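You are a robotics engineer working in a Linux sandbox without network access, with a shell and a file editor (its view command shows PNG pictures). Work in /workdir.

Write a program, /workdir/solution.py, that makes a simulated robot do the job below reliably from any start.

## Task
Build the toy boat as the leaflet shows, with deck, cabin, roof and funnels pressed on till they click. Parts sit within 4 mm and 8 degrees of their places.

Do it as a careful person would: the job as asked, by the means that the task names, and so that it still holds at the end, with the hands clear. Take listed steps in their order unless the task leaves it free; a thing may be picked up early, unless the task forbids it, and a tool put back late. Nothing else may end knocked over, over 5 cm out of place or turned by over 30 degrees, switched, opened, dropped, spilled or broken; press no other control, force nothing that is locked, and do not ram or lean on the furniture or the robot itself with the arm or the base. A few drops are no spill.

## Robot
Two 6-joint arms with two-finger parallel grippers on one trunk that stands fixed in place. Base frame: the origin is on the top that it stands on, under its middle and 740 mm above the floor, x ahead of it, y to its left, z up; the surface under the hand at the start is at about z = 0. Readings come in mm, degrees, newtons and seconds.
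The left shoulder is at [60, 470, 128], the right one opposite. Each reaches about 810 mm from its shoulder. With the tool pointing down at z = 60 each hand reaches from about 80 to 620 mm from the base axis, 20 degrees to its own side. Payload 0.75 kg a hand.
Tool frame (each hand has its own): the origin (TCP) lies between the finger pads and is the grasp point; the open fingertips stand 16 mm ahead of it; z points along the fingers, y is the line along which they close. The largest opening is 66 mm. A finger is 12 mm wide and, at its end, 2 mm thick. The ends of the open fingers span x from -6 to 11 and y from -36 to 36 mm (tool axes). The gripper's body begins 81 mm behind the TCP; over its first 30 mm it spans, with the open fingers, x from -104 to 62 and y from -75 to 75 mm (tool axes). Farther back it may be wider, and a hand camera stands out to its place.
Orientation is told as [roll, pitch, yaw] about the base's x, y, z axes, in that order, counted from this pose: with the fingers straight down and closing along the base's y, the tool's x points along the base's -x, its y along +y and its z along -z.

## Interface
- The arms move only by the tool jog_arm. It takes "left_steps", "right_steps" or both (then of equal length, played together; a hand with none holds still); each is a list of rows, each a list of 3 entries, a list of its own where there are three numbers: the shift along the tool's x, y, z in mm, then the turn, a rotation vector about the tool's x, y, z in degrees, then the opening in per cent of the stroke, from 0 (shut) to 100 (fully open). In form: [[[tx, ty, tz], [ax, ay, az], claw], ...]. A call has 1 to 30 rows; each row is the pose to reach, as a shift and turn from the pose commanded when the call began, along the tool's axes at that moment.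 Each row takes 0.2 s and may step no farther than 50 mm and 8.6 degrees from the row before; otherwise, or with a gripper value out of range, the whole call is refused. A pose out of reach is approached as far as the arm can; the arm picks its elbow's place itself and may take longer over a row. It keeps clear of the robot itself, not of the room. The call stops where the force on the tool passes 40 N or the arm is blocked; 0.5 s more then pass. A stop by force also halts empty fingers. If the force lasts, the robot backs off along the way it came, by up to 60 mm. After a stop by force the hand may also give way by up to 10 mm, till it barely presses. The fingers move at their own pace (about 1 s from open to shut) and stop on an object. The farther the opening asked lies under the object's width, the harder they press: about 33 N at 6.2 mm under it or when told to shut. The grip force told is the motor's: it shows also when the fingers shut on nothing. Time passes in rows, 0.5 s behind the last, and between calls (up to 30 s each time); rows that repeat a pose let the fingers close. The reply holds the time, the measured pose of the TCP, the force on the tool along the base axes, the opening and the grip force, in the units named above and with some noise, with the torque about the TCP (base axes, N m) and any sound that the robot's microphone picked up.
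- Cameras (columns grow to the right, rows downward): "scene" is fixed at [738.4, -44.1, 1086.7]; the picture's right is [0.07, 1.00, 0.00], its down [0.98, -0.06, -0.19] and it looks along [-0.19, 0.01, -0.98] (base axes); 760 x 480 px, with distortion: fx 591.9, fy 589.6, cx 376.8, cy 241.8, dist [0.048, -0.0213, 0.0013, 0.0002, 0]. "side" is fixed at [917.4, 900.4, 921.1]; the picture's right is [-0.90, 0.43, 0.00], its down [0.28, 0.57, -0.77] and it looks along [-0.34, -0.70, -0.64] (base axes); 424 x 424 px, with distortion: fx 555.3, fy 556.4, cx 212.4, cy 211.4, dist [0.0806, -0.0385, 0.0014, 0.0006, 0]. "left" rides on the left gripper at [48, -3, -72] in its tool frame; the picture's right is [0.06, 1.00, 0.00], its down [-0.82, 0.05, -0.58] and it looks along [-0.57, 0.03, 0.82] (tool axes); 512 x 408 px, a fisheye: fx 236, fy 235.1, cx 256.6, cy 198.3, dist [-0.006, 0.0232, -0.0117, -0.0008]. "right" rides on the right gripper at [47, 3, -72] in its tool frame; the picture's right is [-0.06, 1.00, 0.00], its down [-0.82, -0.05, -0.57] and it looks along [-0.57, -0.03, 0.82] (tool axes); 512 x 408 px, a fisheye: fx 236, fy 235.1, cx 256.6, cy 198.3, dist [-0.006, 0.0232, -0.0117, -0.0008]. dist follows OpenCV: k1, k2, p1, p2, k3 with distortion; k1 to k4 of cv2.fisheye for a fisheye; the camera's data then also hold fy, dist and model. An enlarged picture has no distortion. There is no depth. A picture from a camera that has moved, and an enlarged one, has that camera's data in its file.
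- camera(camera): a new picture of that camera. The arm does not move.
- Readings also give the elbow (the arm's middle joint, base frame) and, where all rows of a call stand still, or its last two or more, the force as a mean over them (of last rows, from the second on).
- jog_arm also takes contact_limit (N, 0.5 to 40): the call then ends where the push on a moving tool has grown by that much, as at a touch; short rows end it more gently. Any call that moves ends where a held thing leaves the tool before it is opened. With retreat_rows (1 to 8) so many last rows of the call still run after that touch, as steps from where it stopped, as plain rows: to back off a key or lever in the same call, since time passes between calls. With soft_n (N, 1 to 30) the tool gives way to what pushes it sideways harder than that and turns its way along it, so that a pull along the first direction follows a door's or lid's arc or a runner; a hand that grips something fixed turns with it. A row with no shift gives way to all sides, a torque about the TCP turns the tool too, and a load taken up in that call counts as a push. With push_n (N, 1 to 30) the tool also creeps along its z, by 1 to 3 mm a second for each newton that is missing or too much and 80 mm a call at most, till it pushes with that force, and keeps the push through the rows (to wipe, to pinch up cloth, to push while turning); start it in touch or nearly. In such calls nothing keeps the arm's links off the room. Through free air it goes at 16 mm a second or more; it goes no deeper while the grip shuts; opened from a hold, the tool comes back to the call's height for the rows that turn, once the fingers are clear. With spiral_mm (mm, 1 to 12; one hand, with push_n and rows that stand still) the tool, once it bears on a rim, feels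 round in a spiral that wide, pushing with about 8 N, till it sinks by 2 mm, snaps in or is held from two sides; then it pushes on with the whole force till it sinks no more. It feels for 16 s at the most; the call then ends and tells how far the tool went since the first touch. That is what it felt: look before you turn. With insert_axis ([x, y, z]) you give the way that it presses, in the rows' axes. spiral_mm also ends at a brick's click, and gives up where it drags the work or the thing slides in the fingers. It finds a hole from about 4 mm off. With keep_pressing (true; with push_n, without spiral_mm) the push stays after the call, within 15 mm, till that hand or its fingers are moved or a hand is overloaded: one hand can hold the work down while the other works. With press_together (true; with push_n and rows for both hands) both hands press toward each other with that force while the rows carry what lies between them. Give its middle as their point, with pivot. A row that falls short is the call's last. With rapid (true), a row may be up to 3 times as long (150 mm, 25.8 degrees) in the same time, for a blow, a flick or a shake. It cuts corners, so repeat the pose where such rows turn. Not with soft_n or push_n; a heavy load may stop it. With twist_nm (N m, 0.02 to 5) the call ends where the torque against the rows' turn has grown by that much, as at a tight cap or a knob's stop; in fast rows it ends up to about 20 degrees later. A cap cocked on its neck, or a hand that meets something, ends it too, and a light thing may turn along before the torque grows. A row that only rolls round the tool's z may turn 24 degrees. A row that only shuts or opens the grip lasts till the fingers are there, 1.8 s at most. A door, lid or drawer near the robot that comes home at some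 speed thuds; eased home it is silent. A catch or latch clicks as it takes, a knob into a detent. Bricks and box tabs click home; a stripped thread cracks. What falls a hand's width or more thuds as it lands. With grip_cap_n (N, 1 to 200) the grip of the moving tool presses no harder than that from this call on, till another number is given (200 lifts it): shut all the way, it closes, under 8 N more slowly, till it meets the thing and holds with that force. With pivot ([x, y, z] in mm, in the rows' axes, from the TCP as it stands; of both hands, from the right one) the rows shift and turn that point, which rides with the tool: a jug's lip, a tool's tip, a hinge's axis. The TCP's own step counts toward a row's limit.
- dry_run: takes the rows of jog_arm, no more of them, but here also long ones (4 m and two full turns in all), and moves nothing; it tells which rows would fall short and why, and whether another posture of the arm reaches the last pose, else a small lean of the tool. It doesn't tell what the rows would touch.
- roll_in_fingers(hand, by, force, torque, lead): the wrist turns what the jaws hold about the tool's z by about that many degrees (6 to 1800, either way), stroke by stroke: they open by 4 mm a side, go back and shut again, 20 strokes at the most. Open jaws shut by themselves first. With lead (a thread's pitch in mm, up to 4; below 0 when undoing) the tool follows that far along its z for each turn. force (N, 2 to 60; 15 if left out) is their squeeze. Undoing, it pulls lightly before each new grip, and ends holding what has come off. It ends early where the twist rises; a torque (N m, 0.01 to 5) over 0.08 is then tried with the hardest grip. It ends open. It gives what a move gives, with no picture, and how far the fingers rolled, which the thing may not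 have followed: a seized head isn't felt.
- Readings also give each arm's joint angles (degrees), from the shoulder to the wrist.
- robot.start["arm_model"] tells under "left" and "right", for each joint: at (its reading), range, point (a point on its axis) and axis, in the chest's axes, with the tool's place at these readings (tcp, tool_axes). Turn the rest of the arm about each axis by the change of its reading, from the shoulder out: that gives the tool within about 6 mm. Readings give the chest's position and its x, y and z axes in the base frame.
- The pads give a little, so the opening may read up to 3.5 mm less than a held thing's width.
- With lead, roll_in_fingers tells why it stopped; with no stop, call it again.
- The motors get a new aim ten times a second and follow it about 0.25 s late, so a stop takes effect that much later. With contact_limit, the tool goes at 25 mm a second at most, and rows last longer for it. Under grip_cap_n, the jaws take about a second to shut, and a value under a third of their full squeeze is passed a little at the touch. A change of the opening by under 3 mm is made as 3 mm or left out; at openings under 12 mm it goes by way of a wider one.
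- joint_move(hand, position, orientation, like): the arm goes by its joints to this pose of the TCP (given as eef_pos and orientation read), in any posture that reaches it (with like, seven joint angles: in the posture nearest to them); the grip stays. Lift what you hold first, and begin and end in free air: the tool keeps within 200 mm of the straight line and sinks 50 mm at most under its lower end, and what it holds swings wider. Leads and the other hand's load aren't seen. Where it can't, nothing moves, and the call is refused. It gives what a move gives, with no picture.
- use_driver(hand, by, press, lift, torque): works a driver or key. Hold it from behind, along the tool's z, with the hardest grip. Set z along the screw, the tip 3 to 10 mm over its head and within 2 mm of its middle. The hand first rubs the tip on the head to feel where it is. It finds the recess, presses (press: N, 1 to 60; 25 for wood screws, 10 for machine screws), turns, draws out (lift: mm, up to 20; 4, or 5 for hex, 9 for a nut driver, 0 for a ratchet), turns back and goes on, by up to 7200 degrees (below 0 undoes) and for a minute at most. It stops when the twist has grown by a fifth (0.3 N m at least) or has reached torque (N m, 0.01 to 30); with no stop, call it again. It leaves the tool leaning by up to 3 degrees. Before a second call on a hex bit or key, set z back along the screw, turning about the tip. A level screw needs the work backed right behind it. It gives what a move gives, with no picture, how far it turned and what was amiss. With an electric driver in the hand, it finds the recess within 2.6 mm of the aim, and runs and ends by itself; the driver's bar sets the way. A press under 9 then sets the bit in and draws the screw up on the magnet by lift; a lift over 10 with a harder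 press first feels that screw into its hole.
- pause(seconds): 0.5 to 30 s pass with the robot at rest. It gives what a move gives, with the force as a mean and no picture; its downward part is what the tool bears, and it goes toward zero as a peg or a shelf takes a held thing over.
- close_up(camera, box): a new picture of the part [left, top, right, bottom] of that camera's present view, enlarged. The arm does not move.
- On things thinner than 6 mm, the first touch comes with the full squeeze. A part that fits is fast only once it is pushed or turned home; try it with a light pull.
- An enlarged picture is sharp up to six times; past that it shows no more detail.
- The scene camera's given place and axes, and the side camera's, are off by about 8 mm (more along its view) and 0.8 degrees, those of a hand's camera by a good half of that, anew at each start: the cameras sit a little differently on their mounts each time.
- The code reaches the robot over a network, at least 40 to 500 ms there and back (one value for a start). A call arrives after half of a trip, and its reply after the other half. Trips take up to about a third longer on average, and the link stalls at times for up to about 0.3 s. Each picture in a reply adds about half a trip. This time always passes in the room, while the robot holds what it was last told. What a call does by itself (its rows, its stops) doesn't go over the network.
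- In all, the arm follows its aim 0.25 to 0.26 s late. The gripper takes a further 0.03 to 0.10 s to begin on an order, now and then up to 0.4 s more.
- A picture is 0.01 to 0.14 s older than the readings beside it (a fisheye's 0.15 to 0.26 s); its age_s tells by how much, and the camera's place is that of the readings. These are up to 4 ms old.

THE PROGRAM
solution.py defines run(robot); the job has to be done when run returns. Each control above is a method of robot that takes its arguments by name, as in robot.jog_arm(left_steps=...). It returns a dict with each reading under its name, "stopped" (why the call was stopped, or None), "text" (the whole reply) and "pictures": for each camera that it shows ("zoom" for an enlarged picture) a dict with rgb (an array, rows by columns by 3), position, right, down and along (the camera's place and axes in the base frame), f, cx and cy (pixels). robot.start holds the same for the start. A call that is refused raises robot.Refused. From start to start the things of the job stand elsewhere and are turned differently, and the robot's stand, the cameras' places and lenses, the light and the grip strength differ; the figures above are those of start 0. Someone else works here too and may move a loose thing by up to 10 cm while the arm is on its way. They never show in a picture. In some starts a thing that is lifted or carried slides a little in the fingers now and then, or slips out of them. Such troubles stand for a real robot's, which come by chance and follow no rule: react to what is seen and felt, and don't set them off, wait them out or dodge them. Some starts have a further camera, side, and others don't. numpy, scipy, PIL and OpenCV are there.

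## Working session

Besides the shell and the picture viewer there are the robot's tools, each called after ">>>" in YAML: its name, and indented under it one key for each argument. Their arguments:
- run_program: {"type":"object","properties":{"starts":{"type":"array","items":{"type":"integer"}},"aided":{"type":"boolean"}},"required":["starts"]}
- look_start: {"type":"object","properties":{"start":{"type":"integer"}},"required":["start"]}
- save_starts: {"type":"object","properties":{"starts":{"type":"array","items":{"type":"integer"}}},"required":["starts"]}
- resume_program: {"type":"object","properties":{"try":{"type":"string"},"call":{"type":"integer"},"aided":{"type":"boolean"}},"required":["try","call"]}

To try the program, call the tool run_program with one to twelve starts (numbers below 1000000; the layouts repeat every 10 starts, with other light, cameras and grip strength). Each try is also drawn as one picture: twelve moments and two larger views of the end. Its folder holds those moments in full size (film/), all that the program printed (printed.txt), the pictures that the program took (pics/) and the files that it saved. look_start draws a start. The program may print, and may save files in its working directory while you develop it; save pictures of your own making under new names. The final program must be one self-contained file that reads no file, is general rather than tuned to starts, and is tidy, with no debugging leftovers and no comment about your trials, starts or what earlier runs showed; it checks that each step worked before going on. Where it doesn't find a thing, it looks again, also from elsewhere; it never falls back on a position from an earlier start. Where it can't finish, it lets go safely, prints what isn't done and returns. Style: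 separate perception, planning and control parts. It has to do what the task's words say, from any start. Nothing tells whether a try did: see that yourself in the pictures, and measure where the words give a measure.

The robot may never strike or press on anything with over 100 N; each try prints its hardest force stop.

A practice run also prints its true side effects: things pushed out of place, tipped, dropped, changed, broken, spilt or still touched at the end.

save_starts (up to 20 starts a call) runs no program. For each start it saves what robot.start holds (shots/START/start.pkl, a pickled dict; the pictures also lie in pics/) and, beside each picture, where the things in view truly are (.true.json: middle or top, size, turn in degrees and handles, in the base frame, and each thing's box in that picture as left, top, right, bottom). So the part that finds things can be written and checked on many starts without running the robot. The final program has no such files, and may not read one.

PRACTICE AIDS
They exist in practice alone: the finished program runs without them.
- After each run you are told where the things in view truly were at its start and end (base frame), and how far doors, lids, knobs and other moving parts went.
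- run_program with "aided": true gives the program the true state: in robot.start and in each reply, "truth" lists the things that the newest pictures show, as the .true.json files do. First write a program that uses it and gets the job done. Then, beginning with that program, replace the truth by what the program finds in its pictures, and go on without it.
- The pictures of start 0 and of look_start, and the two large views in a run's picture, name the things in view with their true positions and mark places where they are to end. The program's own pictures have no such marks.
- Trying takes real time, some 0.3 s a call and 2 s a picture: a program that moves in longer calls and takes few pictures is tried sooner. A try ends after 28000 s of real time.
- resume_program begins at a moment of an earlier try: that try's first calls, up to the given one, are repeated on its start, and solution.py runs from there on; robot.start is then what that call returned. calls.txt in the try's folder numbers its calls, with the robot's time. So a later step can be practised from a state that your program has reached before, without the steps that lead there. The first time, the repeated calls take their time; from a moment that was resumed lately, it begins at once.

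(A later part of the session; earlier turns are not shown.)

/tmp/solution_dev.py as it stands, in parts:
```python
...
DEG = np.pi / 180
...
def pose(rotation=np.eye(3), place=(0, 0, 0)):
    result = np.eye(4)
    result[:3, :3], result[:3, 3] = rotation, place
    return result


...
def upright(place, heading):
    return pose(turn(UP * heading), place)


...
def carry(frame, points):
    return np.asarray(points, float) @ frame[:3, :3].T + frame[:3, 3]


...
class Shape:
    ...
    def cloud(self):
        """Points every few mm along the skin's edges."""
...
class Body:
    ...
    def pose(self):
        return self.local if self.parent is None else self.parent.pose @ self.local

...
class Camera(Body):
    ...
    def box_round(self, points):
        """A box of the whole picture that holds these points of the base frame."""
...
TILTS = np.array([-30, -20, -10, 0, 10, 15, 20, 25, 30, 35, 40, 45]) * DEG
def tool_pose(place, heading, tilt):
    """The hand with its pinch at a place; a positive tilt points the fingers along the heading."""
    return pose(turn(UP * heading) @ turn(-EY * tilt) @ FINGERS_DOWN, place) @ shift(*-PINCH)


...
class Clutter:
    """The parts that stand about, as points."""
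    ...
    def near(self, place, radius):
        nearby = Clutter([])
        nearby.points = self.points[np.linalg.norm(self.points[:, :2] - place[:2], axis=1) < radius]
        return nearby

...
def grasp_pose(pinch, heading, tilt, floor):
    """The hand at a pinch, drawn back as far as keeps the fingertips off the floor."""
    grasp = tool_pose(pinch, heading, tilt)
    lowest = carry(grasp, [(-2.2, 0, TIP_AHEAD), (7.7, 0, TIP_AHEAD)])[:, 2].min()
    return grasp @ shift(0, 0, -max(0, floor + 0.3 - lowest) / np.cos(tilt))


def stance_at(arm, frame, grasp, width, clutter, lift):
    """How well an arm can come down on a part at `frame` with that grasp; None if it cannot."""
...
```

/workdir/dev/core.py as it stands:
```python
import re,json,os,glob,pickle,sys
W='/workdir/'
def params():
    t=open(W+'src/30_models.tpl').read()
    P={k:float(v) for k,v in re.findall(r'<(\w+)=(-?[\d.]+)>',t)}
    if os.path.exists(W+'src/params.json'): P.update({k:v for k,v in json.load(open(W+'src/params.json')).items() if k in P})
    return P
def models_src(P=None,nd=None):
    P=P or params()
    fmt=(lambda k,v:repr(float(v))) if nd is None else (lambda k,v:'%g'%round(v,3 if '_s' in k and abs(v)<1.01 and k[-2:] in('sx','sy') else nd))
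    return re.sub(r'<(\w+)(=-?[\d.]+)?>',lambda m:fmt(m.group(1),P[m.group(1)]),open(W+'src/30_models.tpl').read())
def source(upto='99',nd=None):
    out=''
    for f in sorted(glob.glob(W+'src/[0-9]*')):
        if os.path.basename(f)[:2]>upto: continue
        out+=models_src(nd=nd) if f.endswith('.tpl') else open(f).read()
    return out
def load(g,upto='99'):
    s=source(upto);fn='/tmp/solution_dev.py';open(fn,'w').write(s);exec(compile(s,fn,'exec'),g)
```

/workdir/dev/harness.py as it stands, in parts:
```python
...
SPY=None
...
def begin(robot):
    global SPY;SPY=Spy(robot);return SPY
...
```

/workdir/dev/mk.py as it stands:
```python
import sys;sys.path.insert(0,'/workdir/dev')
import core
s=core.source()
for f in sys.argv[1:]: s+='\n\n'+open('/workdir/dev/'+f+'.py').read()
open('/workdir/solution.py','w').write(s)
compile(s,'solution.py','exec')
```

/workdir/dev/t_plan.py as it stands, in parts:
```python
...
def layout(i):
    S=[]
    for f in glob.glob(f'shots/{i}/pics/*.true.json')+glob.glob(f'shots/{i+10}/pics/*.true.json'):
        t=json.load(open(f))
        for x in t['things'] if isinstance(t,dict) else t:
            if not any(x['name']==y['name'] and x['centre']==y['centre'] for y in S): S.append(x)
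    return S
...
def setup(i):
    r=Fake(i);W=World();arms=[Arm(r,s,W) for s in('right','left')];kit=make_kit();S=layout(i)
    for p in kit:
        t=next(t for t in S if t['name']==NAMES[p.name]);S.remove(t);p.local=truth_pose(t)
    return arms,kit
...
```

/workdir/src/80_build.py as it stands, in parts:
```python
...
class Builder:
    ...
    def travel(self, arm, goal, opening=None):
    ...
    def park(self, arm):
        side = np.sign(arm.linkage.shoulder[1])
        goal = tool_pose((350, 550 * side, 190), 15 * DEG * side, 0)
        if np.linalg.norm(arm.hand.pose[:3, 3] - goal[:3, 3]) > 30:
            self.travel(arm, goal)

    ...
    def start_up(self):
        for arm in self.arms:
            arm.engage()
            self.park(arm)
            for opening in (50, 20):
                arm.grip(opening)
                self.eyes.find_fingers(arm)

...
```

```bash
cd /workdir; cat > dev/t_berth2.py <<'E'
from t_plan import *
arms,kit=setup(3)
def best(arm,p,frame,others):
    c=Clutter(others+[(p,frame)]).near(frame[:3,3],210);fl=p.shape.cloud()[:,2].min();out=None
    for t in TILTS[3:]:
        for h in p.headings[::1 if len(p.headings)<3 else 2]:
            s=stance_at(arm,frame,grasp_pose(p.pinches[0],h,t,fl),p.width,c,p.depth+20)
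            if s and s.merit>30: return '%d'%round(t/DEG)
    return '--'
for x,y,h in eval(sys.argv[1]):
    Bp=upright((x,y,0),h*DEG);out=[];placed=[(kit[0],Bp)]
    pts=carry(Bp,np.vstack([kit[0].shape.cloud(),carry(kit[3].seat,kit[3].shape.cloud())]))
    for p in kit[1:]:
        f=Bp@p.seat;out.append('%s:%s/%s'%(p.name[:5],best(arms[0],p,f,placed),best(arms[1],p,f,placed)));placed.append((p,f))
    print((x,y,h),'xmin %.0f ymax %.0f'%(pts[:,0].min(),pts[:,1].max()),' '.join(out),flush=True)
E
python dev/t_berth2.py "[(435,5,0),(435,5,180),(430,0,-20),(430,0,160),(425,-5,-35),(425,-5,145),(410,-20,-55),(400,-30,125),(440,0,10),(440,0,190)]"; python - <<'E'
import sys;sys.path.insert(0,'dev')
from t_plan import *
for i in range(10):
    for t in layout(i):
        if 'tray' in t['name'] or 'leaflet' in t['name'] or 'hull' in t['name']:
            if 'tray' in t['name']:
                c=carry(upright(t['centre'],t['yaw']*DEG),[(a*t['size'][0]/2,b*t['size'][1]/2,0) for a in(1,-1) for b in (1,-1)])[:,:2].round().astype(int).tolist()
                print(i,t['name'][:5],t['size'],c,end=' ')
    print()
E
```

```text
(435, 5, 0) xmin 330 ymax 58 aft w:0/-- fore :--/-- axle:10/-- deck:15/-- cabin:15/-- roof:20/30 aft f:10/15 fore :20/25 orang:--/-- white:10/10 capta:--/-- mast:30/40
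(435, 5, 180) xmin 330 ymax 58 aft w:--/-- fore :--/-- axle:30/-- deck:20/-- cabin:25/-- roof:30/-- aft f:25/35 fore :20/25 orang:--/-- white:--/-- capta:10/20 mast:10/10
(430, 0, -20) xmin 325 ymax 71 aft w:--/-- fore :--/-- axle:10/-- deck:--/25 cabin:--/20 roof:--/20 aft f:15/15 fore :20/25 orang:--/-- white:--/10 capta:40/-- mast:25/--
(430, 0, 160) xmin 331 ymax 48 aft w:--/-- fore :--/-- axle:15/-- deck:30/35 cabin:--/35 roof:--/35 aft f:20/35 fore :15/25 orang:--/-- white:--/-- capta:20/15 mast:10/10
(425, -5, -35) xmin 328 ymax 75 aft w:--/-- fore :--/-- axle:10/-- deck:--/25 cabin:--/20 roof:--/20 aft f:15/15 fore :15/25 orang:--/15 white:--/10 capta:25/-- mast:15/--
(425, -5, 145) xmin 338 ymax 59 aft w:--/-- fore :--/-- axle:10/-- deck:--/30 cabin:--/35 roof:--/30 aft f:15/35 fore :15/25 orang:--/-- white:35/-- capta:--/15 mast:15/0
(410, -20, -55) xmin 330 ymax 77 aft w:--/-- fore :15/-- axle:10/-- deck:10/25 cabin:15/20 roof:20/20 aft f:15/15 fore :10/25 orang:--/15 white:--/10 capta:10/-- mast:10/--
(400, -30, 125) xmin 336 ymax 57 aft w:0/-- fore :10/-- axle:0/-- deck:0/30 cabin:0/35 roof:0/30 aft f:0/35 fore :10/25 orang:15/-- white:0/-- capta:--/15 mast:10/0
(440, 0, 10) xmin 333 ymax 51 aft w:0/-- fore :--/-- axle:10/-- deck:15/-- cabin:15/-- roof:15/-- aft f:10/20 fore :20/30 orang:--/-- white:10/-- capta:--/-- mast:35/40
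(440, 0, 190) xmin 336 ymax 63 aft w:--/-- fore :--/-- axle:--/-- deck:20/-- cabin:25/-- roof:25/-- aft f:25/35 fore :20/25 orang:--/-- white:--/-- capta:10/25 mast:0/15
0 cabin [220.0, 270.0, 18.0] [[363, 296], [631, 329], [389, 77], [657, 110]] 
1 deck  [220.0, 270.0, 13.0] [[371, -257], [637, -210], [409, -474], [675, -427]] 1 cabin [220.0, 270.0, 18.0] [[348, 296], [617, 319], [367, 77], [636, 100]] 
2 cabin [220.0, 270.0, 18.0] [[375, 301], [645, 291], [367, 81], [637, 71]] 2 deck  [220.0, 270.0, 13.0] [[393, -205], [662, -228], [374, -424], [643, -447]] 
3 deck  [220.0, 270.0, 13.0] [[401, -194], [670, -223], [378, -413], [647, -442]] 3 cabin [220.0, 270.0, 18.0] [[383, 297], [653, 307], [391, 77], [661, 87]] 
4 cabin [220.0, 270.0, 18.0] [[359, 297], [629, 301], [363, 77], [633, 81]] 
5 deck  [220.0, 270.0, 13.0] [[388, -230], [657, -259], [365, -449], [634, -478]] 5 cabin [220.0, 270.0, 18.0] [[368, 297], [638, 301], [372, 77], [642, 81]] 
6 cabin [220.0, 270.0, 18.0] [[376, 304], [645, 323], [391, 85], [660, 104]] 
7 cabin [220.0, 270.0, 18.0] [[363, 295], [633, 305], [371, 75], [641, 85]] 
8 cabin [220.0, 270.0, 18.0] [[379, 309], [648, 290], [364, 90], [633, 71]] 
9 cabin [220.0, 270.0, 18.0] [[347, 304], [616, 323], [362, 85], [631, 104]] 
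```

```bash
cd /workdir; cat > dev/s1.py <<'E'
def run(robot):
    B=Builder(begin(robot));out={}
    B.start_up()
    def grab(tag,cam,pts):
        box=cam.box_round(pts) if pts is not None else None
        r=SPY.close_up(camera=cam.name,box=box) if box else SPY.camera(camera=cam.name)
        p=dict(next(iter(r['pictures'].values())));p['rgb']=np.asarray(p['rgb']);out[tag]=(p,cam.pose.copy(),SPY.truth)
    rect=lambda x0,x1,y0,y1:[(x,y,z) for x in(x0,x1) for y in(y0,y1) for z in (0,40)]
    for cam in B.eyes.fixed:
        grab(cam.name,cam,None)
        grab(cam.name+'R',cam,rect(320,690,-490,40));grab(cam.name+'L',cam,rect(320,690,-190,340))
    cam=B.eyes.fixed[0]
    for k,(y0,y1) in enumerate(((-490,-170),(-240,80),(30,350))):
        for j,(x0,x1) in enumerate(((320,540),(470,690))): grab('tile%d%d'%(k,j),cam,rect(x0,x1,y0,y1))
    for a,s in zip(B.arms,(-1,1)):
        B.travel(a,tool_pose((400,s*190,150),0,10*DEG),20);grab(a.side,a.camera,None);B.park(a)
    pickle.dump(out,open('survey.pkl','wb'))
E
python dev/mk.py harness s1
```

```text
(no output)
```

>>> run_program:
  starts: [0,1,2,3,4,5,6,7,8,9,11,16]
  aided: true

```text
start 0: the program ran to its end; ended at 56 s after 32 calls; force stops 0; side effects: none; picture: runs/017_start0/film.png
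truly, at the start (base frame, mm): boat hull middle [494.0, -88.0, 20.0], turned 85.0 degrees; ballast weight middle [594.0, -323.0, 15.0], turned 175.0 degrees; ballast weight middle [598.0, -274.0, 15.0], turned 175.0 degrees; paddle wheel axle middle [477.0, -285.0, 31.0], turned 175.0 degrees; boat mast middle [412.0, 262.0, 51.0], turned 97.0 degrees; toy captain middle [467.0, 268.0, 25.0], turned 97.0 degrees; orange lifebuoy middle [530.0, 268.0, 9.0], turned 97.0 degrees; white lifebuoy middle [594.0, 275.0, 9.0], turned 97.0 degrees; boat deck middle [498.0, -394.0, 22.0], turned 175.0 degrees; boat cabin middle [599.0, 168.0, 24.0], turned 97.0 degrees; cabin roof middle [520.0, 159.0, 15.0], turned 97.0 degrees; boat funnel middle [429.0, 123.0, 22.0], turned 97.0 degrees; boat funnel middle [422.0, 180.0, 22.0], turned 97.0 degrees; boat leaflet middle [196.0, 156.0, 133.0], turned 87.0 degrees; small red t-shirt middle [204.0, -254.0, 11.0], its own corners (two of the hem, then the upper outer ends) [[95.0, -281.0, 12.0], [95.0, -207.0, 8.0], [174.0, -188.0, 9.0], [176.0, -319.0, 11.0]], the middle of its top edge [92.0, -259.0, 8.0], 27% lying open; cabin parts tray middle [510.0, 203.0, 9.0], turned 97.0 degrees
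truly, at the end (base frame, mm): boat hull middle [494.0, -88.0, 20.0], turned 85.0 degrees; ballast weight middle [594.0, -323.0, 15.0], turned 175.0 degrees; ballast weight middle [598.0, -274.0, 15.0], turned 175.0 degrees; paddle wheel axle middle [477.0, -285.0, 31.0], turned 175.0 degrees; boat mast middle [412.0, 262.0, 51.0], turned 97.0 degrees; toy captain middle [467.0, 268.0, 25.0], turned 97.0 degrees; orange lifebuoy middle [530.0, 268.0, 9.0], turned 97.0 degrees; white lifebuoy middle [594.0, 275.0, 9.0], turned 97.0 degrees; boat deck middle [498.0, -394.0, 22.0], turned 175.0 degrees; boat cabin middle [599.0, 168.0, 24.0], turned 97.0 degrees; cabin roof middle [520.0, 159.0, 15.0], turned 97.0 degrees; boat funnel middle [429.0, 123.0, 22.0], turned 97.0 degrees; boat funnel middle [422.0, 180.0, 22.0], turned 97.0 degrees; deck parts tray middle [507.0, -342.0, 7.0], turned 85.0 degrees; small red t-shirt middle [204.0, -254.0, 11.0], its own corners (two of the hem, then the upper outer ends) [[95.0, -281.0, 12.0], [95.0, -207.0, 8.0], [174.0, -188.0, 9.0], [176.0, -319.0, 11.0]], the middle of its top edge [92.0, -259.0, 8.0], 27% lying open; cabin parts tray middle [510.0, 203.0, 9.0], turned 97.0 degrees

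start 1: the program ran to its end; ended at 50 s after 31 calls; force stops 0; side effects: none; picture: runs/017_start1/film.png
truly, at the start (base frame, mm): boat hull middle [479.0, -74.0, 20.0], turned 115.0 degrees; ballast weight middle [602.0, -302.0, 15.0], turned -170.0 degrees; ballast weight middle [594.0, -252.0, 15.0], turned -170.0 degrees; paddle wheel axle middle [479.0, -294.0, 31.0], turned -170.0 degrees; boat mast middle [397.0, 260.0, 51.0], turned 95.0 degrees; toy captain middle [452.0, 265.0, 25.0], turned 95.0 degrees; orange lifebuoy middle [515.0, 262.0, 9.0], turned 95.0 degrees; white lifebuoy middle [579.0, 267.0, 9.0], turned 95.0 degrees; boat deck middle [527.0, -394.0, 22.0], turned -170.0 degrees; boat cabin middle [581.0, 160.0, 24.0], turned 95.0 degrees; cabin roof middle [501.0, 154.0, 15.0], turned 95.0 degrees; boat funnel middle [408.0, 121.0, 22.0], turned 95.0 degrees; boat funnel middle [404.0, 179.0, 22.0], turned 95.0 degrees; boat leaflet middle [193.0, 72.0, 133.0], turned 89.0 degrees; small red t-shirt middle [204.0, -254.0, 11.0], its own corners (two of the hem, then the upper outer ends) [[95.0, -281.0, 12.0], [95.0, -207.0, 8.0], [174.0, -188.0, 9.0], [176.0, -319.0, 11.0]], the middle of its top edge [92.0, -259.0, 8.0], 27% lying open; deck parts tray middle [523.0, -342.0, 7.0], turned 100.0 degrees
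truly, at the end (base frame, mm): boat hull middle [479.0, -74.0, 20.0], turned 115.0 degrees; ballast weight middle [602.0, -302.0, 15.0], turned -170.0 degrees; ballast weight middle [594.0, -252.0, 15.0], turned -170.0 degrees; paddle wheel axle middle [479.0, -294.0, 31.0], turned -170.0 degrees; boat mast middle [397.0, 260.0, 51.0], turned 95.0 degrees; toy captain middle [452.0, 265.0, 25.0], turned 95.0 degrees; orange lifebuoy middle [515.0, 262.0, 9.0], turned 95.0 degrees; white lifebuoy middle [579.0, 267.0, 9.0], turned 95.0 degrees; boat deck middle [527.0, -394.0, 22.0], turned -170.0 degrees; boat cabin middle [581.0, 160.0, 24.0], turned 95.0 degrees; cabin roof middle [501.0, 154.0, 15.0], turned 95.0 degrees; boat funnel middle [408.0, 121.0, 22.0], turned 95.0 degrees; boat funnel middle [404.0, 179.0, 22.0], turned 95.0 degrees; deck parts tray middle [523.0, -342.0, 7.0], turned 100.0 degrees; small red t-shirt middle [204.0, -254.0, 11.0], its own corners (two of the hem, then the upper outer ends) [[95.0, -281.0, 12.0], [95.0, -207.0, 8.0], [174.0, -188.0, 9.0], [176.0, -319.0, 11.0]], the middle of its top edge [92.0, -259.0, 8.0], 27% lying open; cabin parts tray middle [492.0, 198.0, 9.0], turned 95.0 degrees

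start 2: the program ran to its end; ended at 39 s after 31 calls; force stops 0; side effects: none; picture: runs/017_start2/film.png
truly, at the start (base frame, mm): boat hull middle [480.0, -78.0, 20.0], turned 77.0 degrees; ballast weight middle [605.0, -308.0, 15.0], turned 175.0 degrees; ballast weight middle [609.0, -258.0, 15.0], turned 175.0 degrees; paddle wheel axle middle [488.0, -268.0, 31.0], turned 175.0 degrees; boat mast middle [418.0, 259.0, 51.0], turned 88.0 degrees; toy captain middle [473.0, 257.0, 25.0], turned 88.0 degrees; orange lifebuoy middle [536.0, 248.0, 9.0], turned 88.0 degrees; white lifebuoy middle [600.0, 246.0, 9.0], turned 88.0 degrees; boat deck middle [508.0, -377.0, 22.0], turned 175.0 degrees; boat cabin middle [590.0, 139.0, 24.0], turned 88.0 degrees; cabin roof middle [510.0, 141.0, 15.0], turned 88.0 degrees; boat funnel middle [414.0, 119.0, 22.0], turned 88.0 degrees; boat funnel middle [416.0, 177.0, 22.0], turned 88.0 degrees; boat leaflet middle [193.0, 76.0, 133.0], turned 99.0 degrees; small red t-shirt middle [204.0, -254.0, 11.0], its own corners (two of the hem, then the upper outer ends) [[95.0, -281.0, 12.0], [95.0, -207.0, 8.0], [174.0, -188.0, 9.0], [176.0, -319.0, 11.0]], the middle of its top edge [92.0, -259.0, 8.0], 27% lying open; cabin parts tray middle [506.0, 186.0, 9.0], turned 88.0 degrees
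truly, at the end (base frame, mm): boat hull middle [480.0, -78.0, 20.0], turned 77.0 degrees; ballast weight middle [605.0, -308.0, 15.0], turned 175.0 degrees; ballast weight middle [609.0, -258.0, 15.0], turned 175.0 degrees; paddle wheel axle middle [488.0, -268.0, 31.0], turned 175.0 degrees; boat mast middle [418.0, 259.0, 51.0], turned 88.0 degrees; toy captain middle [473.0, 257.0, 25.0], turned 88.0 degrees; orange lifebuoy middle [536.0, 248.0, 9.0], turned 88.0 degrees; white lifebuoy middle [600.0, 246.0, 9.0], turned 88.0 degrees; boat deck middle [508.0, -377.0, 22.0], turned 175.0 degrees; boat cabin middle [590.0, 139.0, 24.0], turned 88.0 degrees; cabin roof middle [510.0, 141.0, 15.0], turned 88.0 degrees; boat funnel middle [414.0, 119.0, 22.0], turned 88.0 degrees; boat funnel middle [416.0, 177.0, 22.0], turned 88.0 degrees; deck parts tray middle [518.0, -326.0, 7.0], turned 85.0 degrees; small red t-shirt middle [204.0, -254.0, 11.0], its own corners (two of the hem, then the upper outer ends) [[95.0, -281.0, 12.0], [95.0, -207.0, 8.0], [174.0, -188.0, 9.0], [176.0, -319.0, 11.0]], the middle of its top edge [92.0, -259.0, 8.0], 27% lying open; cabin parts tray middle [506.0, 186.0, 9.0], turned 88.0 degrees

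start 3: the program ran to its end; ended at 44 s after 31 calls; force stops 0; side effects: none; picture: runs/017_start3/film.png
truly, at the start (base frame, mm): boat hull middle [481.0, -47.0, 20.0], turned 89.0 degrees; ballast weight middle [611.0, -302.0, 15.0], turned 174.0 degrees; ballast weight middle [617.0, -252.0, 15.0], turned 174.0 degrees; paddle wheel axle middle [495.0, -260.0, 31.0], turned 174.0 degrees; boat mast middle [429.0, 258.0, 51.0], turned 92.0 degrees; toy captain middle [484.0, 261.0, 25.0], turned 92.0 degrees; orange lifebuoy middle [547.0, 255.0, 9.0], turned 92.0 degrees; white lifebuoy middle [611.0, 258.0, 9.0], turned 92.0 degrees; boat deck middle [513.0, -369.0, 22.0], turned 174.0 degrees; boat cabin middle [609.0, 151.0, 24.0], turned 92.0 degrees; cabin roof middle [529.0, 147.0, 15.0], turned 92.0 degrees; boat funnel middle [435.0, 118.0, 22.0], turned 92.0 degrees; boat funnel middle [432.0, 176.0, 22.0], turned 92.0 degrees; boat leaflet middle [198.0, 119.0, 133.0], turned 89.0 degrees; small red t-shirt middle [204.0, -254.0, 11.0], its own corners (two of the hem, then the upper outer ends) [[95.0, -281.0, 12.0], [95.0, -207.0, 8.0], [174.0, -188.0, 9.0], [176.0, -319.0, 11.0]], the middle of its top edge [92.0, -259.0, 8.0], 27% lying open; deck parts tray middle [524.0, -318.0, 7.0], turned 84.0 degrees
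truly, at the end (base frame, mm): boat hull middle [481.0, -47.0, 20.0], turned 89.0 degrees; ballast weight middle [611.0, -302.0, 15.0], turned 174.0 degrees; ballast weight middle [617.0, -252.0, 15.0], turned 174.0 degrees; paddle wheel axle middle [495.0, -260.0, 31.0], turned 174.0 degrees; boat mast middle [429.0, 258.0, 51.0], turned 92.0 degrees; toy captain middle [484.0, 261.0, 25.0], turned 92.0 degrees; orange lifebuoy middle [547.0, 255.0, 9.0], turned 92.0 degrees; white lifebuoy middle [611.0, 258.0, 9.0], turned 92.0 degrees; boat deck middle [513.0, -369.0, 22.0], turned 174.0 degrees; boat cabin middle [609.0, 151.0, 24.0], turned 92.0 degrees; cabin roof middle [529.0, 147.0, 15.0], turned 92.0 degrees; boat funnel middle [435.0, 118.0, 22.0], turned 92.0 degrees; boat funnel middle [432.0, 176.0, 22.0], turned 92.0 degrees; deck parts tray middle [524.0, -318.0, 7.0], turned 84.0 degrees; small red t-shirt middle [204.0, -254.0, 11.0], its own corners (two of the hem, then the upper outer ends) [[95.0, -281.0, 12.0], [95.0, -207.0, 8.0], [174.0, -188.0, 9.0], [176.0, -319.0, 11.0]], the middle of its top edge [92.0, -259.0, 8.0], 27% lying open; cabin parts tray middle [522.0, 192.0, 9.0], turned 92.0 degrees

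start 4: the program ran to its end; ended at 39 s after 32 calls; force stops 0; side effects: none; picture: runs/017_start4/film.png
truly, at the start (base frame, mm): boat hull middle [485.0, -66.0, 20.0], turned 123.0 degrees; ballast weight middle [600.0, -328.0, 15.0], turned 170.0 degrees; ballast weight middle [608.0, -279.0, 15.0], turned 170.0 degrees; paddle wheel axle middle [486.0, -280.0, 31.0], turned 170.0 degrees; boat mast middle [405.0, 258.0, 51.0], turned 91.0 degrees; toy captain middle [460.0, 258.0, 25.0], turned 91.0 degrees; orange lifebuoy middle [523.0, 251.0, 9.0], turned 91.0 degrees; white lifebuoy middle [587.0, 251.0, 9.0], turned 91.0 degrees; boat deck middle [498.0, -390.0, 22.0], turned 170.0 degrees; boat cabin middle [581.0, 144.0, 24.0], turned 91.0 degrees; cabin roof middle [501.0, 144.0, 15.0], turned 91.0 degrees; boat funnel middle [406.0, 118.0, 22.0], turned 91.0 degrees; boat funnel middle [406.0, 176.0, 22.0], turned 91.0 degrees; boat leaflet middle [198.0, 104.0, 133.0], turned 88.0 degrees; small red t-shirt middle [204.0, -254.0, 11.0], its own corners (two of the hem, then the upper outer ends) [[95.0, -281.0, 12.0], [95.0, -207.0, 8.0], [174.0, -188.0, 9.0], [176.0, -319.0, 11.0]], the middle of its top edge [92.0, -259.0, 8.0], 27% lying open; cabin parts tray middle [496.0, 189.0, 9.0], turned 91.0 degrees
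truly, at the end (base frame, mm): boat hull middle [485.0, -66.0, 20.0], turned 123.0 degrees; ballast weight middle [600.0, -328.0, 15.0], turned 170.0 degrees; ballast weight middle [608.0, -279.0, 15.0], turned 170.0 degrees; paddle wheel axle middle [486.0, -280.0, 31.0], turned 170.0 degrees; boat mast middle [405.0, 258.0, 51.0], turned 91.0 degrees; toy captain middle [460.0, 258.0, 25.0], turned 91.0 degrees; orange lifebuoy middle [523.0, 251.0, 9.0], turned 91.0 degrees; white lifebuoy middle [587.0, 251.0, 9.0], turned 91.0 degrees; boat deck middle [498.0, -390.0, 22.0], turned 170.0 degrees; boat cabin middle [581.0, 144.0, 24.0], turned 91.0 degrees; cabin roof middle [501.0, 144.0, 15.0], turned 91.0 degrees; boat funnel middle [406.0, 118.0, 22.0], turned 91.0 degrees; boat funnel middle [406.0, 176.0, 22.0], turned 91.0 degrees; deck parts tray middle [512.0, -340.0, 7.0], turned 80.0 degrees; small red t-shirt middle [204.0, -254.0, 11.0], its own corners (two of the hem, then the upper outer ends) [[95.0, -281.0, 12.0], [95.0, -207.0, 8.0], [174.0, -188.0, 9.0], [176.0, -319.0, 11.0]], the middle of its top edge [92.0, -259.0, 8.0], 27% lying open; cabin parts tray middle [496.0, 189.0, 9.0], turned 91.0 degrees

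start 5: the program ran to its end; ended at 36 s after 31 calls; force stops 0; side effects: none; picture: runs/017_start5/film.png
truly, at the start (base frame, mm): boat hull middle [445.0, -101.0, 20.0], turned 111.0 degrees; ballast weight middle [598.0, -337.0, 15.0], turned 174.0 degrees; ballast weight middle [603.0, -288.0, 15.0], turned 174.0 degrees; paddle wheel axle middle [482.0, -296.0, 31.0], turned 174.0 degrees; boat mast middle [414.0, 257.0, 51.0], turned 91.0 degrees; toy captain middle [469.0, 258.0, 25.0], turned 91.0 degrees; orange lifebuoy middle [532.0, 252.0, 9.0], turned 91.0 degrees; white lifebuoy middle [596.0, 253.0, 9.0], turned 91.0 degrees; boat deck middle [500.0, -405.0, 22.0], turned 174.0 degrees; boat cabin middle [591.0, 146.0, 24.0], turned 91.0 degrees; cabin roof middle [511.0, 144.0, 15.0], turned 91.0 degrees; boat funnel middle [416.0, 117.0, 22.0], turned 91.0 degrees; boat funnel middle [415.0, 175.0, 22.0], turned 91.0 degrees; small red t-shirt middle [204.0, -254.0, 11.0], its own corners (two of the hem, then the upper outer ends) [[95.0, -281.0, 12.0], [95.0, -207.0, 8.0], [174.0, -188.0, 9.0], [176.0, -319.0, 11.0]], the middle of its top edge [92.0, -259.0, 8.0], 27% lying open; boat leaflet middle [188.0, 75.0, 133.0], turned 92.0 degrees; deck parts tray middle [511.0, -354.0, 7.0], turned 84.0 degrees
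truly, at the end (base frame, mm): boat hull middle [445.0, -101.0, 20.0], turned 111.0 degrees; ballast weight middle [598.0, -337.0, 15.0], turned 174.0 degrees; ballast weight middle [603.0, -288.0, 15.0], turned 174.0 degrees; paddle wheel axle middle [482.0, -296.0, 31.0], turned 174.0 degrees; boat mast middle [414.0, 257.0, 51.0], turned 91.0 degrees; toy captain middle [469.0, 258.0, 25.0], turned 91.0 degrees; orange lifebuoy middle [532.0, 252.0, 9.0], turned 91.0 degrees; white lifebuoy middle [596.0, 253.0, 9.0], turned 91.0 degrees; boat deck middle [500.0, -405.0, 22.0], turned 174.0 degrees; boat cabin middle [591.0, 146.0, 24.0], turned 91.0 degrees; cabin roof middle [511.0, 144.0, 15.0], turned 91.0 degrees; boat funnel middle [416.0, 117.0, 22.0], turned 91.0 degrees; boat funnel middle [415.0, 175.0, 22.0], turned 91.0 degrees; deck parts tray middle [511.0, -354.0, 7.0], turned 84.0 degrees; small red t-shirt middle [204.0, -254.0, 11.0], its own corners (two of the hem, then the upper outer ends) [[95.0, -281.0, 12.0], [95.0, -207.0, 8.0], [174.0, -188.0, 9.0], [176.0, -319.0, 11.0]], the middle of its top edge [92.0, -259.0, 8.0], 27% lying open; cabin parts tray middle [505.0, 189.0, 9.0], turned 91.0 degrees

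start 6: the program ran to its end; ended at 47 s after 30 calls; force stops 0; side effects: none; picture: runs/017_start6/film.png
truly, at the start (base frame, mm): boat hull middle [463.0, -84.0, 20.0], turned 120.0 degrees; ballast weight middle [596.0, -336.0, 15.0], turned 172.0 degrees; ballast weight middle [603.0, -286.0, 15.0], turned 172.0 degrees; paddle wheel axle middle [481.0, -291.0, 31.0], turned 172.0 degrees; boat mast middle [424.0, 268.0, 51.0], turned 94.0 degrees; toy captain middle [478.0, 272.0, 25.0], turned 94.0 degrees; orange lifebuoy middle [542.0, 268.0, 9.0], turned 94.0 degrees; white lifebuoy middle [606.0, 272.0, 9.0], turned 94.0 degrees; boat deck middle [496.0, -401.0, 22.0], turned 172.0 degrees; boat cabin middle [606.0, 165.0, 24.0], turned 94.0 degrees; cabin roof middle [526.0, 160.0, 15.0], turned 94.0 degrees; boat funnel middle [433.0, 129.0, 22.0], turned 94.0 degrees; boat funnel middle [429.0, 187.0, 22.0], turned 94.0 degrees; boat leaflet middle [190.0, 73.0, 133.0], turned 83.0 degrees; small red t-shirt middle [204.0, -254.0, 11.0], its own corners (two of the hem, then the upper outer ends) [[95.0, -281.0, 12.0], [95.0, -207.0, 8.0], [174.0, -188.0, 9.0], [176.0, -319.0, 11.0]], the middle of its top edge [92.0, -259.0, 8.0], 27% lying open; cabin parts tray middle [518.0, 204.0, 9.0], turned 94.0 degrees
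truly, at the end (base frame, mm): boat hull middle [463.0, -84.0, 20.0], turned 120.0 degrees; ballast weight middle [596.0, -336.0, 15.0], turned 172.0 degrees; ballast weight middle [603.0, -286.0, 15.0], turned 172.0 degrees; paddle wheel axle middle [481.0, -291.0, 31.0], turned 172.0 degrees; boat mast middle [424.0, 268.0, 51.0], turned 94.0 degrees; toy captain middle [478.0, 272.0, 25.0], turned 94.0 degrees; orange lifebuoy middle [542.0, 268.0, 9.0], turned 94.0 degrees; white lifebuoy middle [606.0, 272.0, 9.0], turned 94.0 degrees; boat deck middle [496.0, -401.0, 22.0], turned 172.0 degrees; boat cabin middle [606.0, 165.0, 24.0], turned 94.0 degrees; cabin roof middle [526.0, 160.0, 15.0], turned 94.0 degrees; boat funnel middle [433.0, 129.0, 22.0], turned 94.0 degrees; boat funnel middle [429.0, 187.0, 22.0], turned 94.0 degrees; deck parts tray middle [508.0, -350.0, 7.0], turned 82.0 degrees; small red t-shirt middle [204.0, -254.0, 11.0], its own corners (two of the hem, then the upper outer ends) [[95.0, -281.0, 12.0], [95.0, -207.0, 8.0], [174.0, -188.0, 9.0], [176.0, -319.0, 11.0]], the middle of its top edge [92.0, -259.0, 8.0], 27% lying open; cabin parts tray middle [518.0, 204.0, 9.0], turned 94.0 degrees

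start 7: the program ran to its end; ended at 43 s after 31 calls; force stops 0; side effects: none; picture: runs/017_start7/film.png
truly, at the start (base frame, mm): boat hull middle [477.0, -72.0, 20.0], turned 101.0 degrees; ballast weight middle [600.0, -336.0, 15.0], turned 176.0 degrees; ballast weight middle [604.0, -286.0, 15.0], turned 176.0 degrees; paddle wheel axle middle [483.0, -298.0, 31.0], turned 176.0 degrees; boat mast middle [409.0, 257.0, 51.0], turned 92.0 degrees; toy captain middle [464.0, 259.0, 25.0], turned 92.0 degrees; orange lifebuoy middle [527.0, 253.0, 9.0], turned 92.0 degrees; white lifebuoy middle [591.0, 256.0, 9.0], turned 92.0 degrees; boat deck middle [504.0, -407.0, 22.0], turned 176.0 degrees; boat cabin middle [588.0, 149.0, 24.0], turned 92.0 degrees; cabin roof middle [508.0, 146.0, 15.0], turned 92.0 degrees; boat funnel middle [414.0, 117.0, 22.0], turned 92.0 degrees; boat funnel middle [412.0, 175.0, 22.0], turned 92.0 degrees; boat leaflet middle [186.0, 145.0, 133.0], turned 81.0 degrees; cabin parts tray middle [502.0, 190.0, 9.0], turned 92.0 degrees; small red t-shirt middle [204.0, -254.0, 11.0], its own corners (two of the hem, then the upper outer ends) [[95.0, -281.0, 12.0], [95.0, -207.0, 8.0], [174.0, -188.0, 9.0], [176.0, -319.0, 11.0]], the middle of its top edge [92.0, -259.0, 8.0], 27% lying open
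truly, at the end (base frame, mm): boat hull middle [477.0, -72.0, 20.0], turned 101.0 degrees; ballast weight middle [600.0, -336.0, 15.0], turned 176.0 degrees; ballast weight middle [604.0, -286.0, 15.0], turned 176.0 degrees; paddle wheel axle middle [483.0, -298.0, 31.0], turned 176.0 degrees; boat mast middle [409.0, 257.0, 51.0], turned 92.0 degrees; toy captain middle [464.0, 259.0, 25.0], turned 92.0 degrees; orange lifebuoy middle [527.0, 253.0, 9.0], turned 92.0 degrees; white lifebuoy middle [591.0, 256.0, 9.0], turned 92.0 degrees; boat deck middle [504.0, -407.0, 22.0], turned 176.0 degrees; boat cabin middle [588.0, 149.0, 24.0], turned 92.0 degrees; cabin roof middle [508.0, 146.0, 15.0], turned 92.0 degrees; boat funnel middle [414.0, 117.0, 22.0], turned 92.0 degrees; boat funnel middle [412.0, 175.0, 22.0], turned 92.0 degrees; deck parts tray middle [513.0, -355.0, 7.0], turned 86.0 degrees; small red t-shirt middle [204.0, -254.0, 11.0], its own corners (two of the hem, then the upper outer ends) [[95.0, -281.0, 12.0], [95.0, -207.0, 8.0], [174.0, -188.0, 9.0], [176.0, -319.0, 11.0]], the middle of its top edge [92.0, -259.0, 8.0], 27% lying open; cabin parts tray middle [502.0, 190.0, 9.0], turned 92.0 degrees

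start 8: the program ran to its end; ended at 38 s after 31 calls; force stops 0; side effects: none; picture: runs/017_start8/film.png
truly, at the start (base frame, mm): boat hull middle [459.0, -77.0, 20.0], turned 87.0 degrees; ballast weight middle [584.0, -327.0, 15.0], turned 168.0 degrees; ballast weight middle [594.0, -278.0, 15.0], turned 168.0 degrees; paddle wheel axle middle [472.0, -275.0, 31.0], turned 168.0 degrees; boat mast middle [421.0, 266.0, 51.0], turned 86.0 degrees; toy captain middle [476.0, 262.0, 25.0], turned 86.0 degrees; orange lifebuoy middle [538.0, 250.0, 9.0], turned 86.0 degrees; white lifebuoy middle [602.0, 246.0, 9.0], turned 86.0 degrees; boat deck middle [480.0, -386.0, 22.0], turned 168.0 degrees; boat cabin middle [588.0, 139.0, 24.0], turned 86.0 degrees; cabin roof middle [508.0, 145.0, 15.0], turned 86.0 degrees; boat funnel middle [411.0, 126.0, 22.0], turned 86.0 degrees; boat funnel middle [415.0, 184.0, 22.0], turned 86.0 degrees; boat leaflet middle [178.0, 130.0, 133.0], turned 86.0 degrees; cabin parts tray middle [506.0, 190.0, 9.0], turned 86.0 degrees; small red t-shirt middle [204.0, -254.0, 11.0], its own corners (two of the hem, then the upper outer ends) [[95.0, -281.0, 12.0], [95.0, -207.0, 8.0], [174.0, -188.0, 9.0], [176.0, -319.0, 11.0]], the middle of its top edge [92.0, -259.0, 8.0], 27% lying open
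truly, at the end (base frame, mm): boat hull middle [459.0, -77.0, 20.0], turned 87.0 degrees; ballast weight middle [584.0, -327.0, 15.0], turned 168.0 degrees; ballast weight middle [594.0, -278.0, 15.0], turned 168.0 degrees; paddle wheel axle middle [472.0, -275.0, 31.0], turned 168.0 degrees; boat mast middle [421.0, 266.0, 51.0], turned 86.0 degrees; toy captain middle [476.0, 262.0, 25.0], turned 86.0 degrees; orange lifebuoy middle [538.0, 250.0, 9.0], turned 86.0 degrees; white lifebuoy middle [602.0, 246.0, 9.0], turned 86.0 degrees; boat deck middle [480.0, -386.0, 22.0], turned 168.0 degrees; boat cabin middle [588.0, 139.0, 24.0], turned 86.0 degrees; cabin roof middle [508.0, 145.0, 15.0], turned 86.0 degrees; boat funnel middle [411.0, 126.0, 22.0], turned 86.0 degrees; boat funnel middle [415.0, 184.0, 22.0], turned 86.0 degrees; deck parts tray middle [496.0, -336.0, 7.0], turned 78.0 degrees; small red t-shirt middle [204.0, -254.0, 11.0], its own corners (two of the hem, then the upper outer ends) [[95.0, -281.0, 12.0], [95.0, -207.0, 8.0], [174.0, -188.0, 9.0], [176.0, -319.0, 11.0]], the middle of its top edge [92.0, -259.0, 8.0], 27% lying open; cabin parts tray middle [506.0, 190.0, 9.0], turned 86.0 degrees

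start 9: the program ran to its end; ended at 43 s after 31 calls; force stops 0; side effects: none; picture: runs/017_start9/film.png
truly, at the start (base frame, mm): boat hull middle [484.0, -39.0, 20.0], turned 85.0 degrees; ballast weight middle [612.0, -339.0, 15.0], turned 175.0 degrees; ballast weight middle [616.0, -289.0, 15.0], turned 175.0 degrees; paddle wheel axle middle [495.0, -300.0, 31.0], turned 175.0 degrees; boat mast middle [395.0, 268.0, 51.0], turned 94.0 degrees; toy captain middle [450.0, 271.0, 25.0], turned 94.0 degrees; orange lifebuoy middle [513.0, 267.0, 9.0], turned 94.0 degrees; white lifebuoy middle [577.0, 272.0, 9.0], turned 94.0 degrees; boat deck middle [516.0, -409.0, 22.0], turned 175.0 degrees; boat cabin middle [577.0, 164.0, 24.0], turned 94.0 degrees; cabin roof middle [497.0, 159.0, 15.0], turned 94.0 degrees; boat funnel middle [404.0, 128.0, 22.0], turned 94.0 degrees; boat funnel middle [400.0, 186.0, 22.0], turned 94.0 degrees; boat leaflet middle [196.0, 136.0, 133.0], turned 88.0 degrees; cabin parts tray middle [489.0, 204.0, 9.0], turned 94.0 degrees; small red t-shirt middle [204.0, -254.0, 11.0], its own corners (two of the hem, then the upper outer ends) [[95.0, -281.0, 12.0], [95.0, -207.0, 8.0], [174.0, -188.0, 9.0], [176.0, -319.0, 11.0]], the middle of its top edge [92.0, -259.0, 8.0], 27% lying open
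truly, at the end (base frame, mm): boat hull middle [484.0, -39.0, 20.0], turned 85.0 degrees; ballast weight middle [612.0, -339.0, 15.0], turned 175.0 degrees; ballast weight middle [616.0, -289.0, 15.0], turned 175.0 degrees; paddle wheel axle middle [495.0, -300.0, 31.0], turned 175.0 degrees; boat mast middle [395.0, 268.0, 51.0], turned 94.0 degrees; toy captain middle [450.0, 271.0, 25.0], turned 94.0 degrees; orange lifebuoy middle [513.0, 267.0, 9.0], turned 94.0 degrees; white lifebuoy middle [577.0, 272.0, 9.0], turned 94.0 degrees; boat deck middle [516.0, -409.0, 22.0], turned 175.0 degrees; boat cabin middle [577.0, 164.0, 24.0], turned 94.0 degrees; cabin roof middle [497.0, 159.0, 15.0], turned 94.0 degrees; boat funnel middle [404.0, 128.0, 22.0], turned 94.0 degrees; boat funnel middle [400.0, 186.0, 22.0], turned 94.0 degrees; deck parts tray middle [525.0, -358.0, 7.0], turned 85.0 degrees; small red t-shirt middle [204.0, -254.0, 11.0], its own corners (two of the hem, then the upper outer ends) [[95.0, -281.0, 12.0], [95.0, -207.0, 8.0], [174.0, -188.0, 9.0], [176.0, -319.0, 11.0]], the middle of its top edge [92.0, -259.0, 8.0], 27% lying open; cabin parts tray middle [489.0, 204.0, 9.0], turned 94.0 degrees

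start 11: the program ran to its end; ended at 50 s after 32 calls; force stops 0; side effects: none; picture: runs/017_start11/film.png
truly, at the start (base frame, mm): boat hull middle [479.0, -74.0, 20.0], turned 115.0 degrees; ballast weight middle [602.0, -302.0, 15.0], turned -170.0 degrees; ballast weight middle [594.0, -252.0, 15.0], turned -170.0 degrees; paddle wheel axle middle [479.0, -294.0, 31.0], turned -170.0 degrees; boat mast middle [397.0, 260.0, 51.0], turned 95.0 degrees; toy captain middle [452.0, 265.0, 25.0], turned 95.0 degrees; orange lifebuoy middle [515.0, 262.0, 9.0], turned 95.0 degrees; white lifebuoy middle [579.0, 267.0, 9.0], turned 95.0 degrees; boat deck middle [527.0, -394.0, 22.0], turned -170.0 degrees; boat cabin middle [581.0, 160.0, 24.0], turned 95.0 degrees; cabin roof middle [501.0, 154.0, 15.0], turned 95.0 degrees; boat funnel middle [408.0, 121.0, 22.0], turned 95.0 degrees; boat funnel middle [404.0, 179.0, 22.0], turned 95.0 degrees; boat leaflet middle [193.0, 72.0, 133.0], turned 89.0 degrees; small red t-shirt middle [204.0, -254.0, 11.0], its own corners (two of the hem, then the upper outer ends) [[95.0, -281.0, 12.0], [95.0, -207.0, 8.0], [174.0, -188.0, 9.0], [176.0, -319.0, 11.0]], the middle of its top edge [92.0, -259.0, 8.0], 27% lying open; cabin parts tray middle [492.0, 198.0, 9.0], turned 95.0 degrees
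truly, at the end (base frame, mm): boat hull middle [479.0, -74.0, 20.0], turned 115.0 degrees; ballast weight middle [602.0, -302.0, 15.0], turned -170.0 degrees; ballast weight middle [594.0, -252.0, 15.0], turned -170.0 degrees; paddle wheel axle middle [479.0, -294.0, 31.0], turned -170.0 degrees; boat mast middle [397.0, 260.0, 51.0], turned 95.0 degrees; toy captain middle [452.0, 265.0, 25.0], turned 95.0 degrees; orange lifebuoy middle [515.0, 262.0, 9.0], turned 95.0 degrees; white lifebuoy middle [579.0, 267.0, 9.0], turned 95.0 degrees; boat deck middle [527.0, -394.0, 22.0], turned -170.0 degrees; boat cabin middle [581.0, 160.0, 24.0], turned 95.0 degrees; cabin roof middle [501.0, 154.0, 15.0], turned 95.0 degrees; boat funnel middle [408.0, 121.0, 22.0], turned 95.0 degrees; boat funnel middle [404.0, 179.0, 22.0], turned 95.0 degrees; deck parts tray middle [523.0, -342.0, 7.0], turned 100.0 degrees; small red t-shirt middle [204.0, -254.0, 11.0], its own corners (two of the hem, then the upper outer ends) [[95.0, -281.0, 12.0], [95.0, -207.0, 8.0], [174.0, -188.0, 9.0], [176.0, -319.0, 11.0]], the middle of its top edge [92.0, -259.0, 8.0], 27% lying open; cabin parts tray middle [492.0, 198.0, 9.0], turned 95.0 degrees

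start 16: the program ran to its end; ended at 41 s after 32 calls; force stops 0; side effects: none; picture: runs/017_start16/film.png
truly, at the start (base frame, mm): boat hull middle [463.0, -84.0, 20.0], turned 120.0 degrees; ballast weight middle [596.0, -336.0, 15.0], turned 172.0 degrees; ballast weight middle [603.0, -286.0, 15.0], turned 172.0 degrees; paddle wheel axle middle [481.0, -291.0, 31.0], turned 172.0 degrees; boat mast middle [424.0, 268.0, 51.0], turned 94.0 degrees; toy captain middle [478.0, 272.0, 25.0], turned 94.0 degrees; orange lifebuoy middle [542.0, 268.0, 9.0], turned 94.0 degrees; white lifebuoy middle [606.0, 272.0, 9.0], turned 94.0 degrees; boat deck middle [496.0, -401.0, 22.0], turned 172.0 degrees; boat cabin middle [606.0, 165.0, 24.0], turned 94.0 degrees; cabin roof middle [526.0, 160.0, 15.0], turned 94.0 degrees; boat funnel middle [433.0, 129.0, 22.0], turned 94.0 degrees; boat funnel middle [429.0, 187.0, 22.0], turned 94.0 degrees; boat leaflet middle [190.0, 73.0, 133.0], turned 83.0 degrees; small red t-shirt middle [204.0, -254.0, 11.0], its own corners (two of the hem, then the upper outer ends) [[95.0, -281.0, 12.0], [95.0, -207.0, 8.0], [174.0, -188.0, 9.0], [176.0, -319.0, 11.0]], the middle of its top edge [92.0, -259.0, 8.0], 27% lying open; cabin parts tray middle [518.0, 204.0, 9.0], turned 94.0 degrees
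truly, at the end (base frame, mm): boat hull middle [463.0, -84.0, 20.0], turned 120.0 degrees; ballast weight middle [596.0, -336.0, 15.0], turned 172.0 degrees; ballast weight middle [603.0, -286.0, 15.0], turned 172.0 degrees; paddle wheel axle middle [481.0, -291.0, 31.0], turned 172.0 degrees; boat mast middle [424.0, 268.0, 51.0], turned 94.0 degrees; toy captain middle [478.0, 272.0, 25.0], turned 94.0 degrees; orange lifebuoy middle [542.0, 268.0, 9.0], turned 94.0 degrees; white lifebuoy middle [606.0, 272.0, 9.0], turned 94.0 degrees; boat deck middle [496.0, -401.0, 22.0], turned 172.0 degrees; boat cabin middle [606.0, 165.0, 24.0], turned 94.0 degrees; cabin roof middle [526.0, 160.0, 15.0], turned 94.0 degrees; boat funnel middle [433.0, 129.0, 22.0], turned 94.0 degrees; boat funnel middle [429.0, 187.0, 22.0], turned 94.0 degrees; deck parts tray middle [508.0, -350.0, 7.0], turned 82.0 degrees; small red t-shirt middle [204.0, -254.0, 11.0], its own corners (two of the hem, then the upper outer ends) [[95.0, -281.0, 12.0], [95.0, -207.0, 8.0], [174.0, -188.0, 9.0], [176.0, -319.0, 11.0]], the middle of its top edge [92.0, -259.0, 8.0], 27% lying open; cabin parts tray middle [518.0, 204.0, 9.0], turned 94.0 degrees
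```

```bash
cd /workdir; python - <<'E'
import pickle,cv2,numpy as np
ims=[]
for i in (0,1,2,5,8,16):
    d=pickle.load(open(f'runs/017_start{i}/survey.pkl','rb'))
    row=[cv2.resize(d[k][0]['rgb'][...,::-1],(507,320)) for k in('sceneR','sceneL')]+[cv2.resize(d['left'][0]['rgb'][...,::-1],(402,320))]
    ims.append(np.hstack(row));print(i,list(d),d['sceneR'][0]['f'],d['sceneR'][0]['position'])
cv2.imwrite('v/s1.jpg',np.vstack(ims[:4]))
E
```

```text
0 ['scene', 'sceneR', 'sceneL', 'side', 'sideR', 'sideL', 'tile00', 'tile01', 'tile10', 'tile11', 'tile20', 'tile21', 'right', 'left'] 1292.3 [ 738.4  -44.1 1086.7]
1 ['scene', 'sceneR', 'sceneL', 'side', 'sideR', 'sideL', 'tile00', 'tile01', 'tile10', 'tile11', 'tile20', 'tile21', 'right', 'left'] 1310.6 [ 800.7  105.7 1240.1]
2 ['scene', 'sceneR', 'sceneL', 'side', 'sideR', 'sideL', 'tile00', 'tile01', 'tile10', 'tile11', 'tile20', 'tile21', 'right', 'left'] 852.1 [ 774.  -171.8 1033.5]
5 ['scene', 'sceneR', 'sceneL', 'side', 'sideR', 'sideL', 'tile00', 'tile01', 'tile10', 'tile11', 'tile20', 'tile21', 'right', 'left'] 1135.8 [ 804.6  365.7 1210.6]
8 ['scene', 'sceneR', 'sceneL', 'side', 'sideR', 'sideL', 'tile00', 'tile01', 'tile10', 'tile11', 'tile20', 'tile21', 'right', 'left'] 1340.1 [ 895.7  -53.7 1021.5]
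16 ['scene', 'sceneR', 'sceneL', 'side', 'sideR', 'sideL', 'tile00', 'tile01', 'tile10', 'tile11', 'tile20', 'tile21', 'right', 'left'] 1507.1 [ 941.    33.5 1346.9]
```

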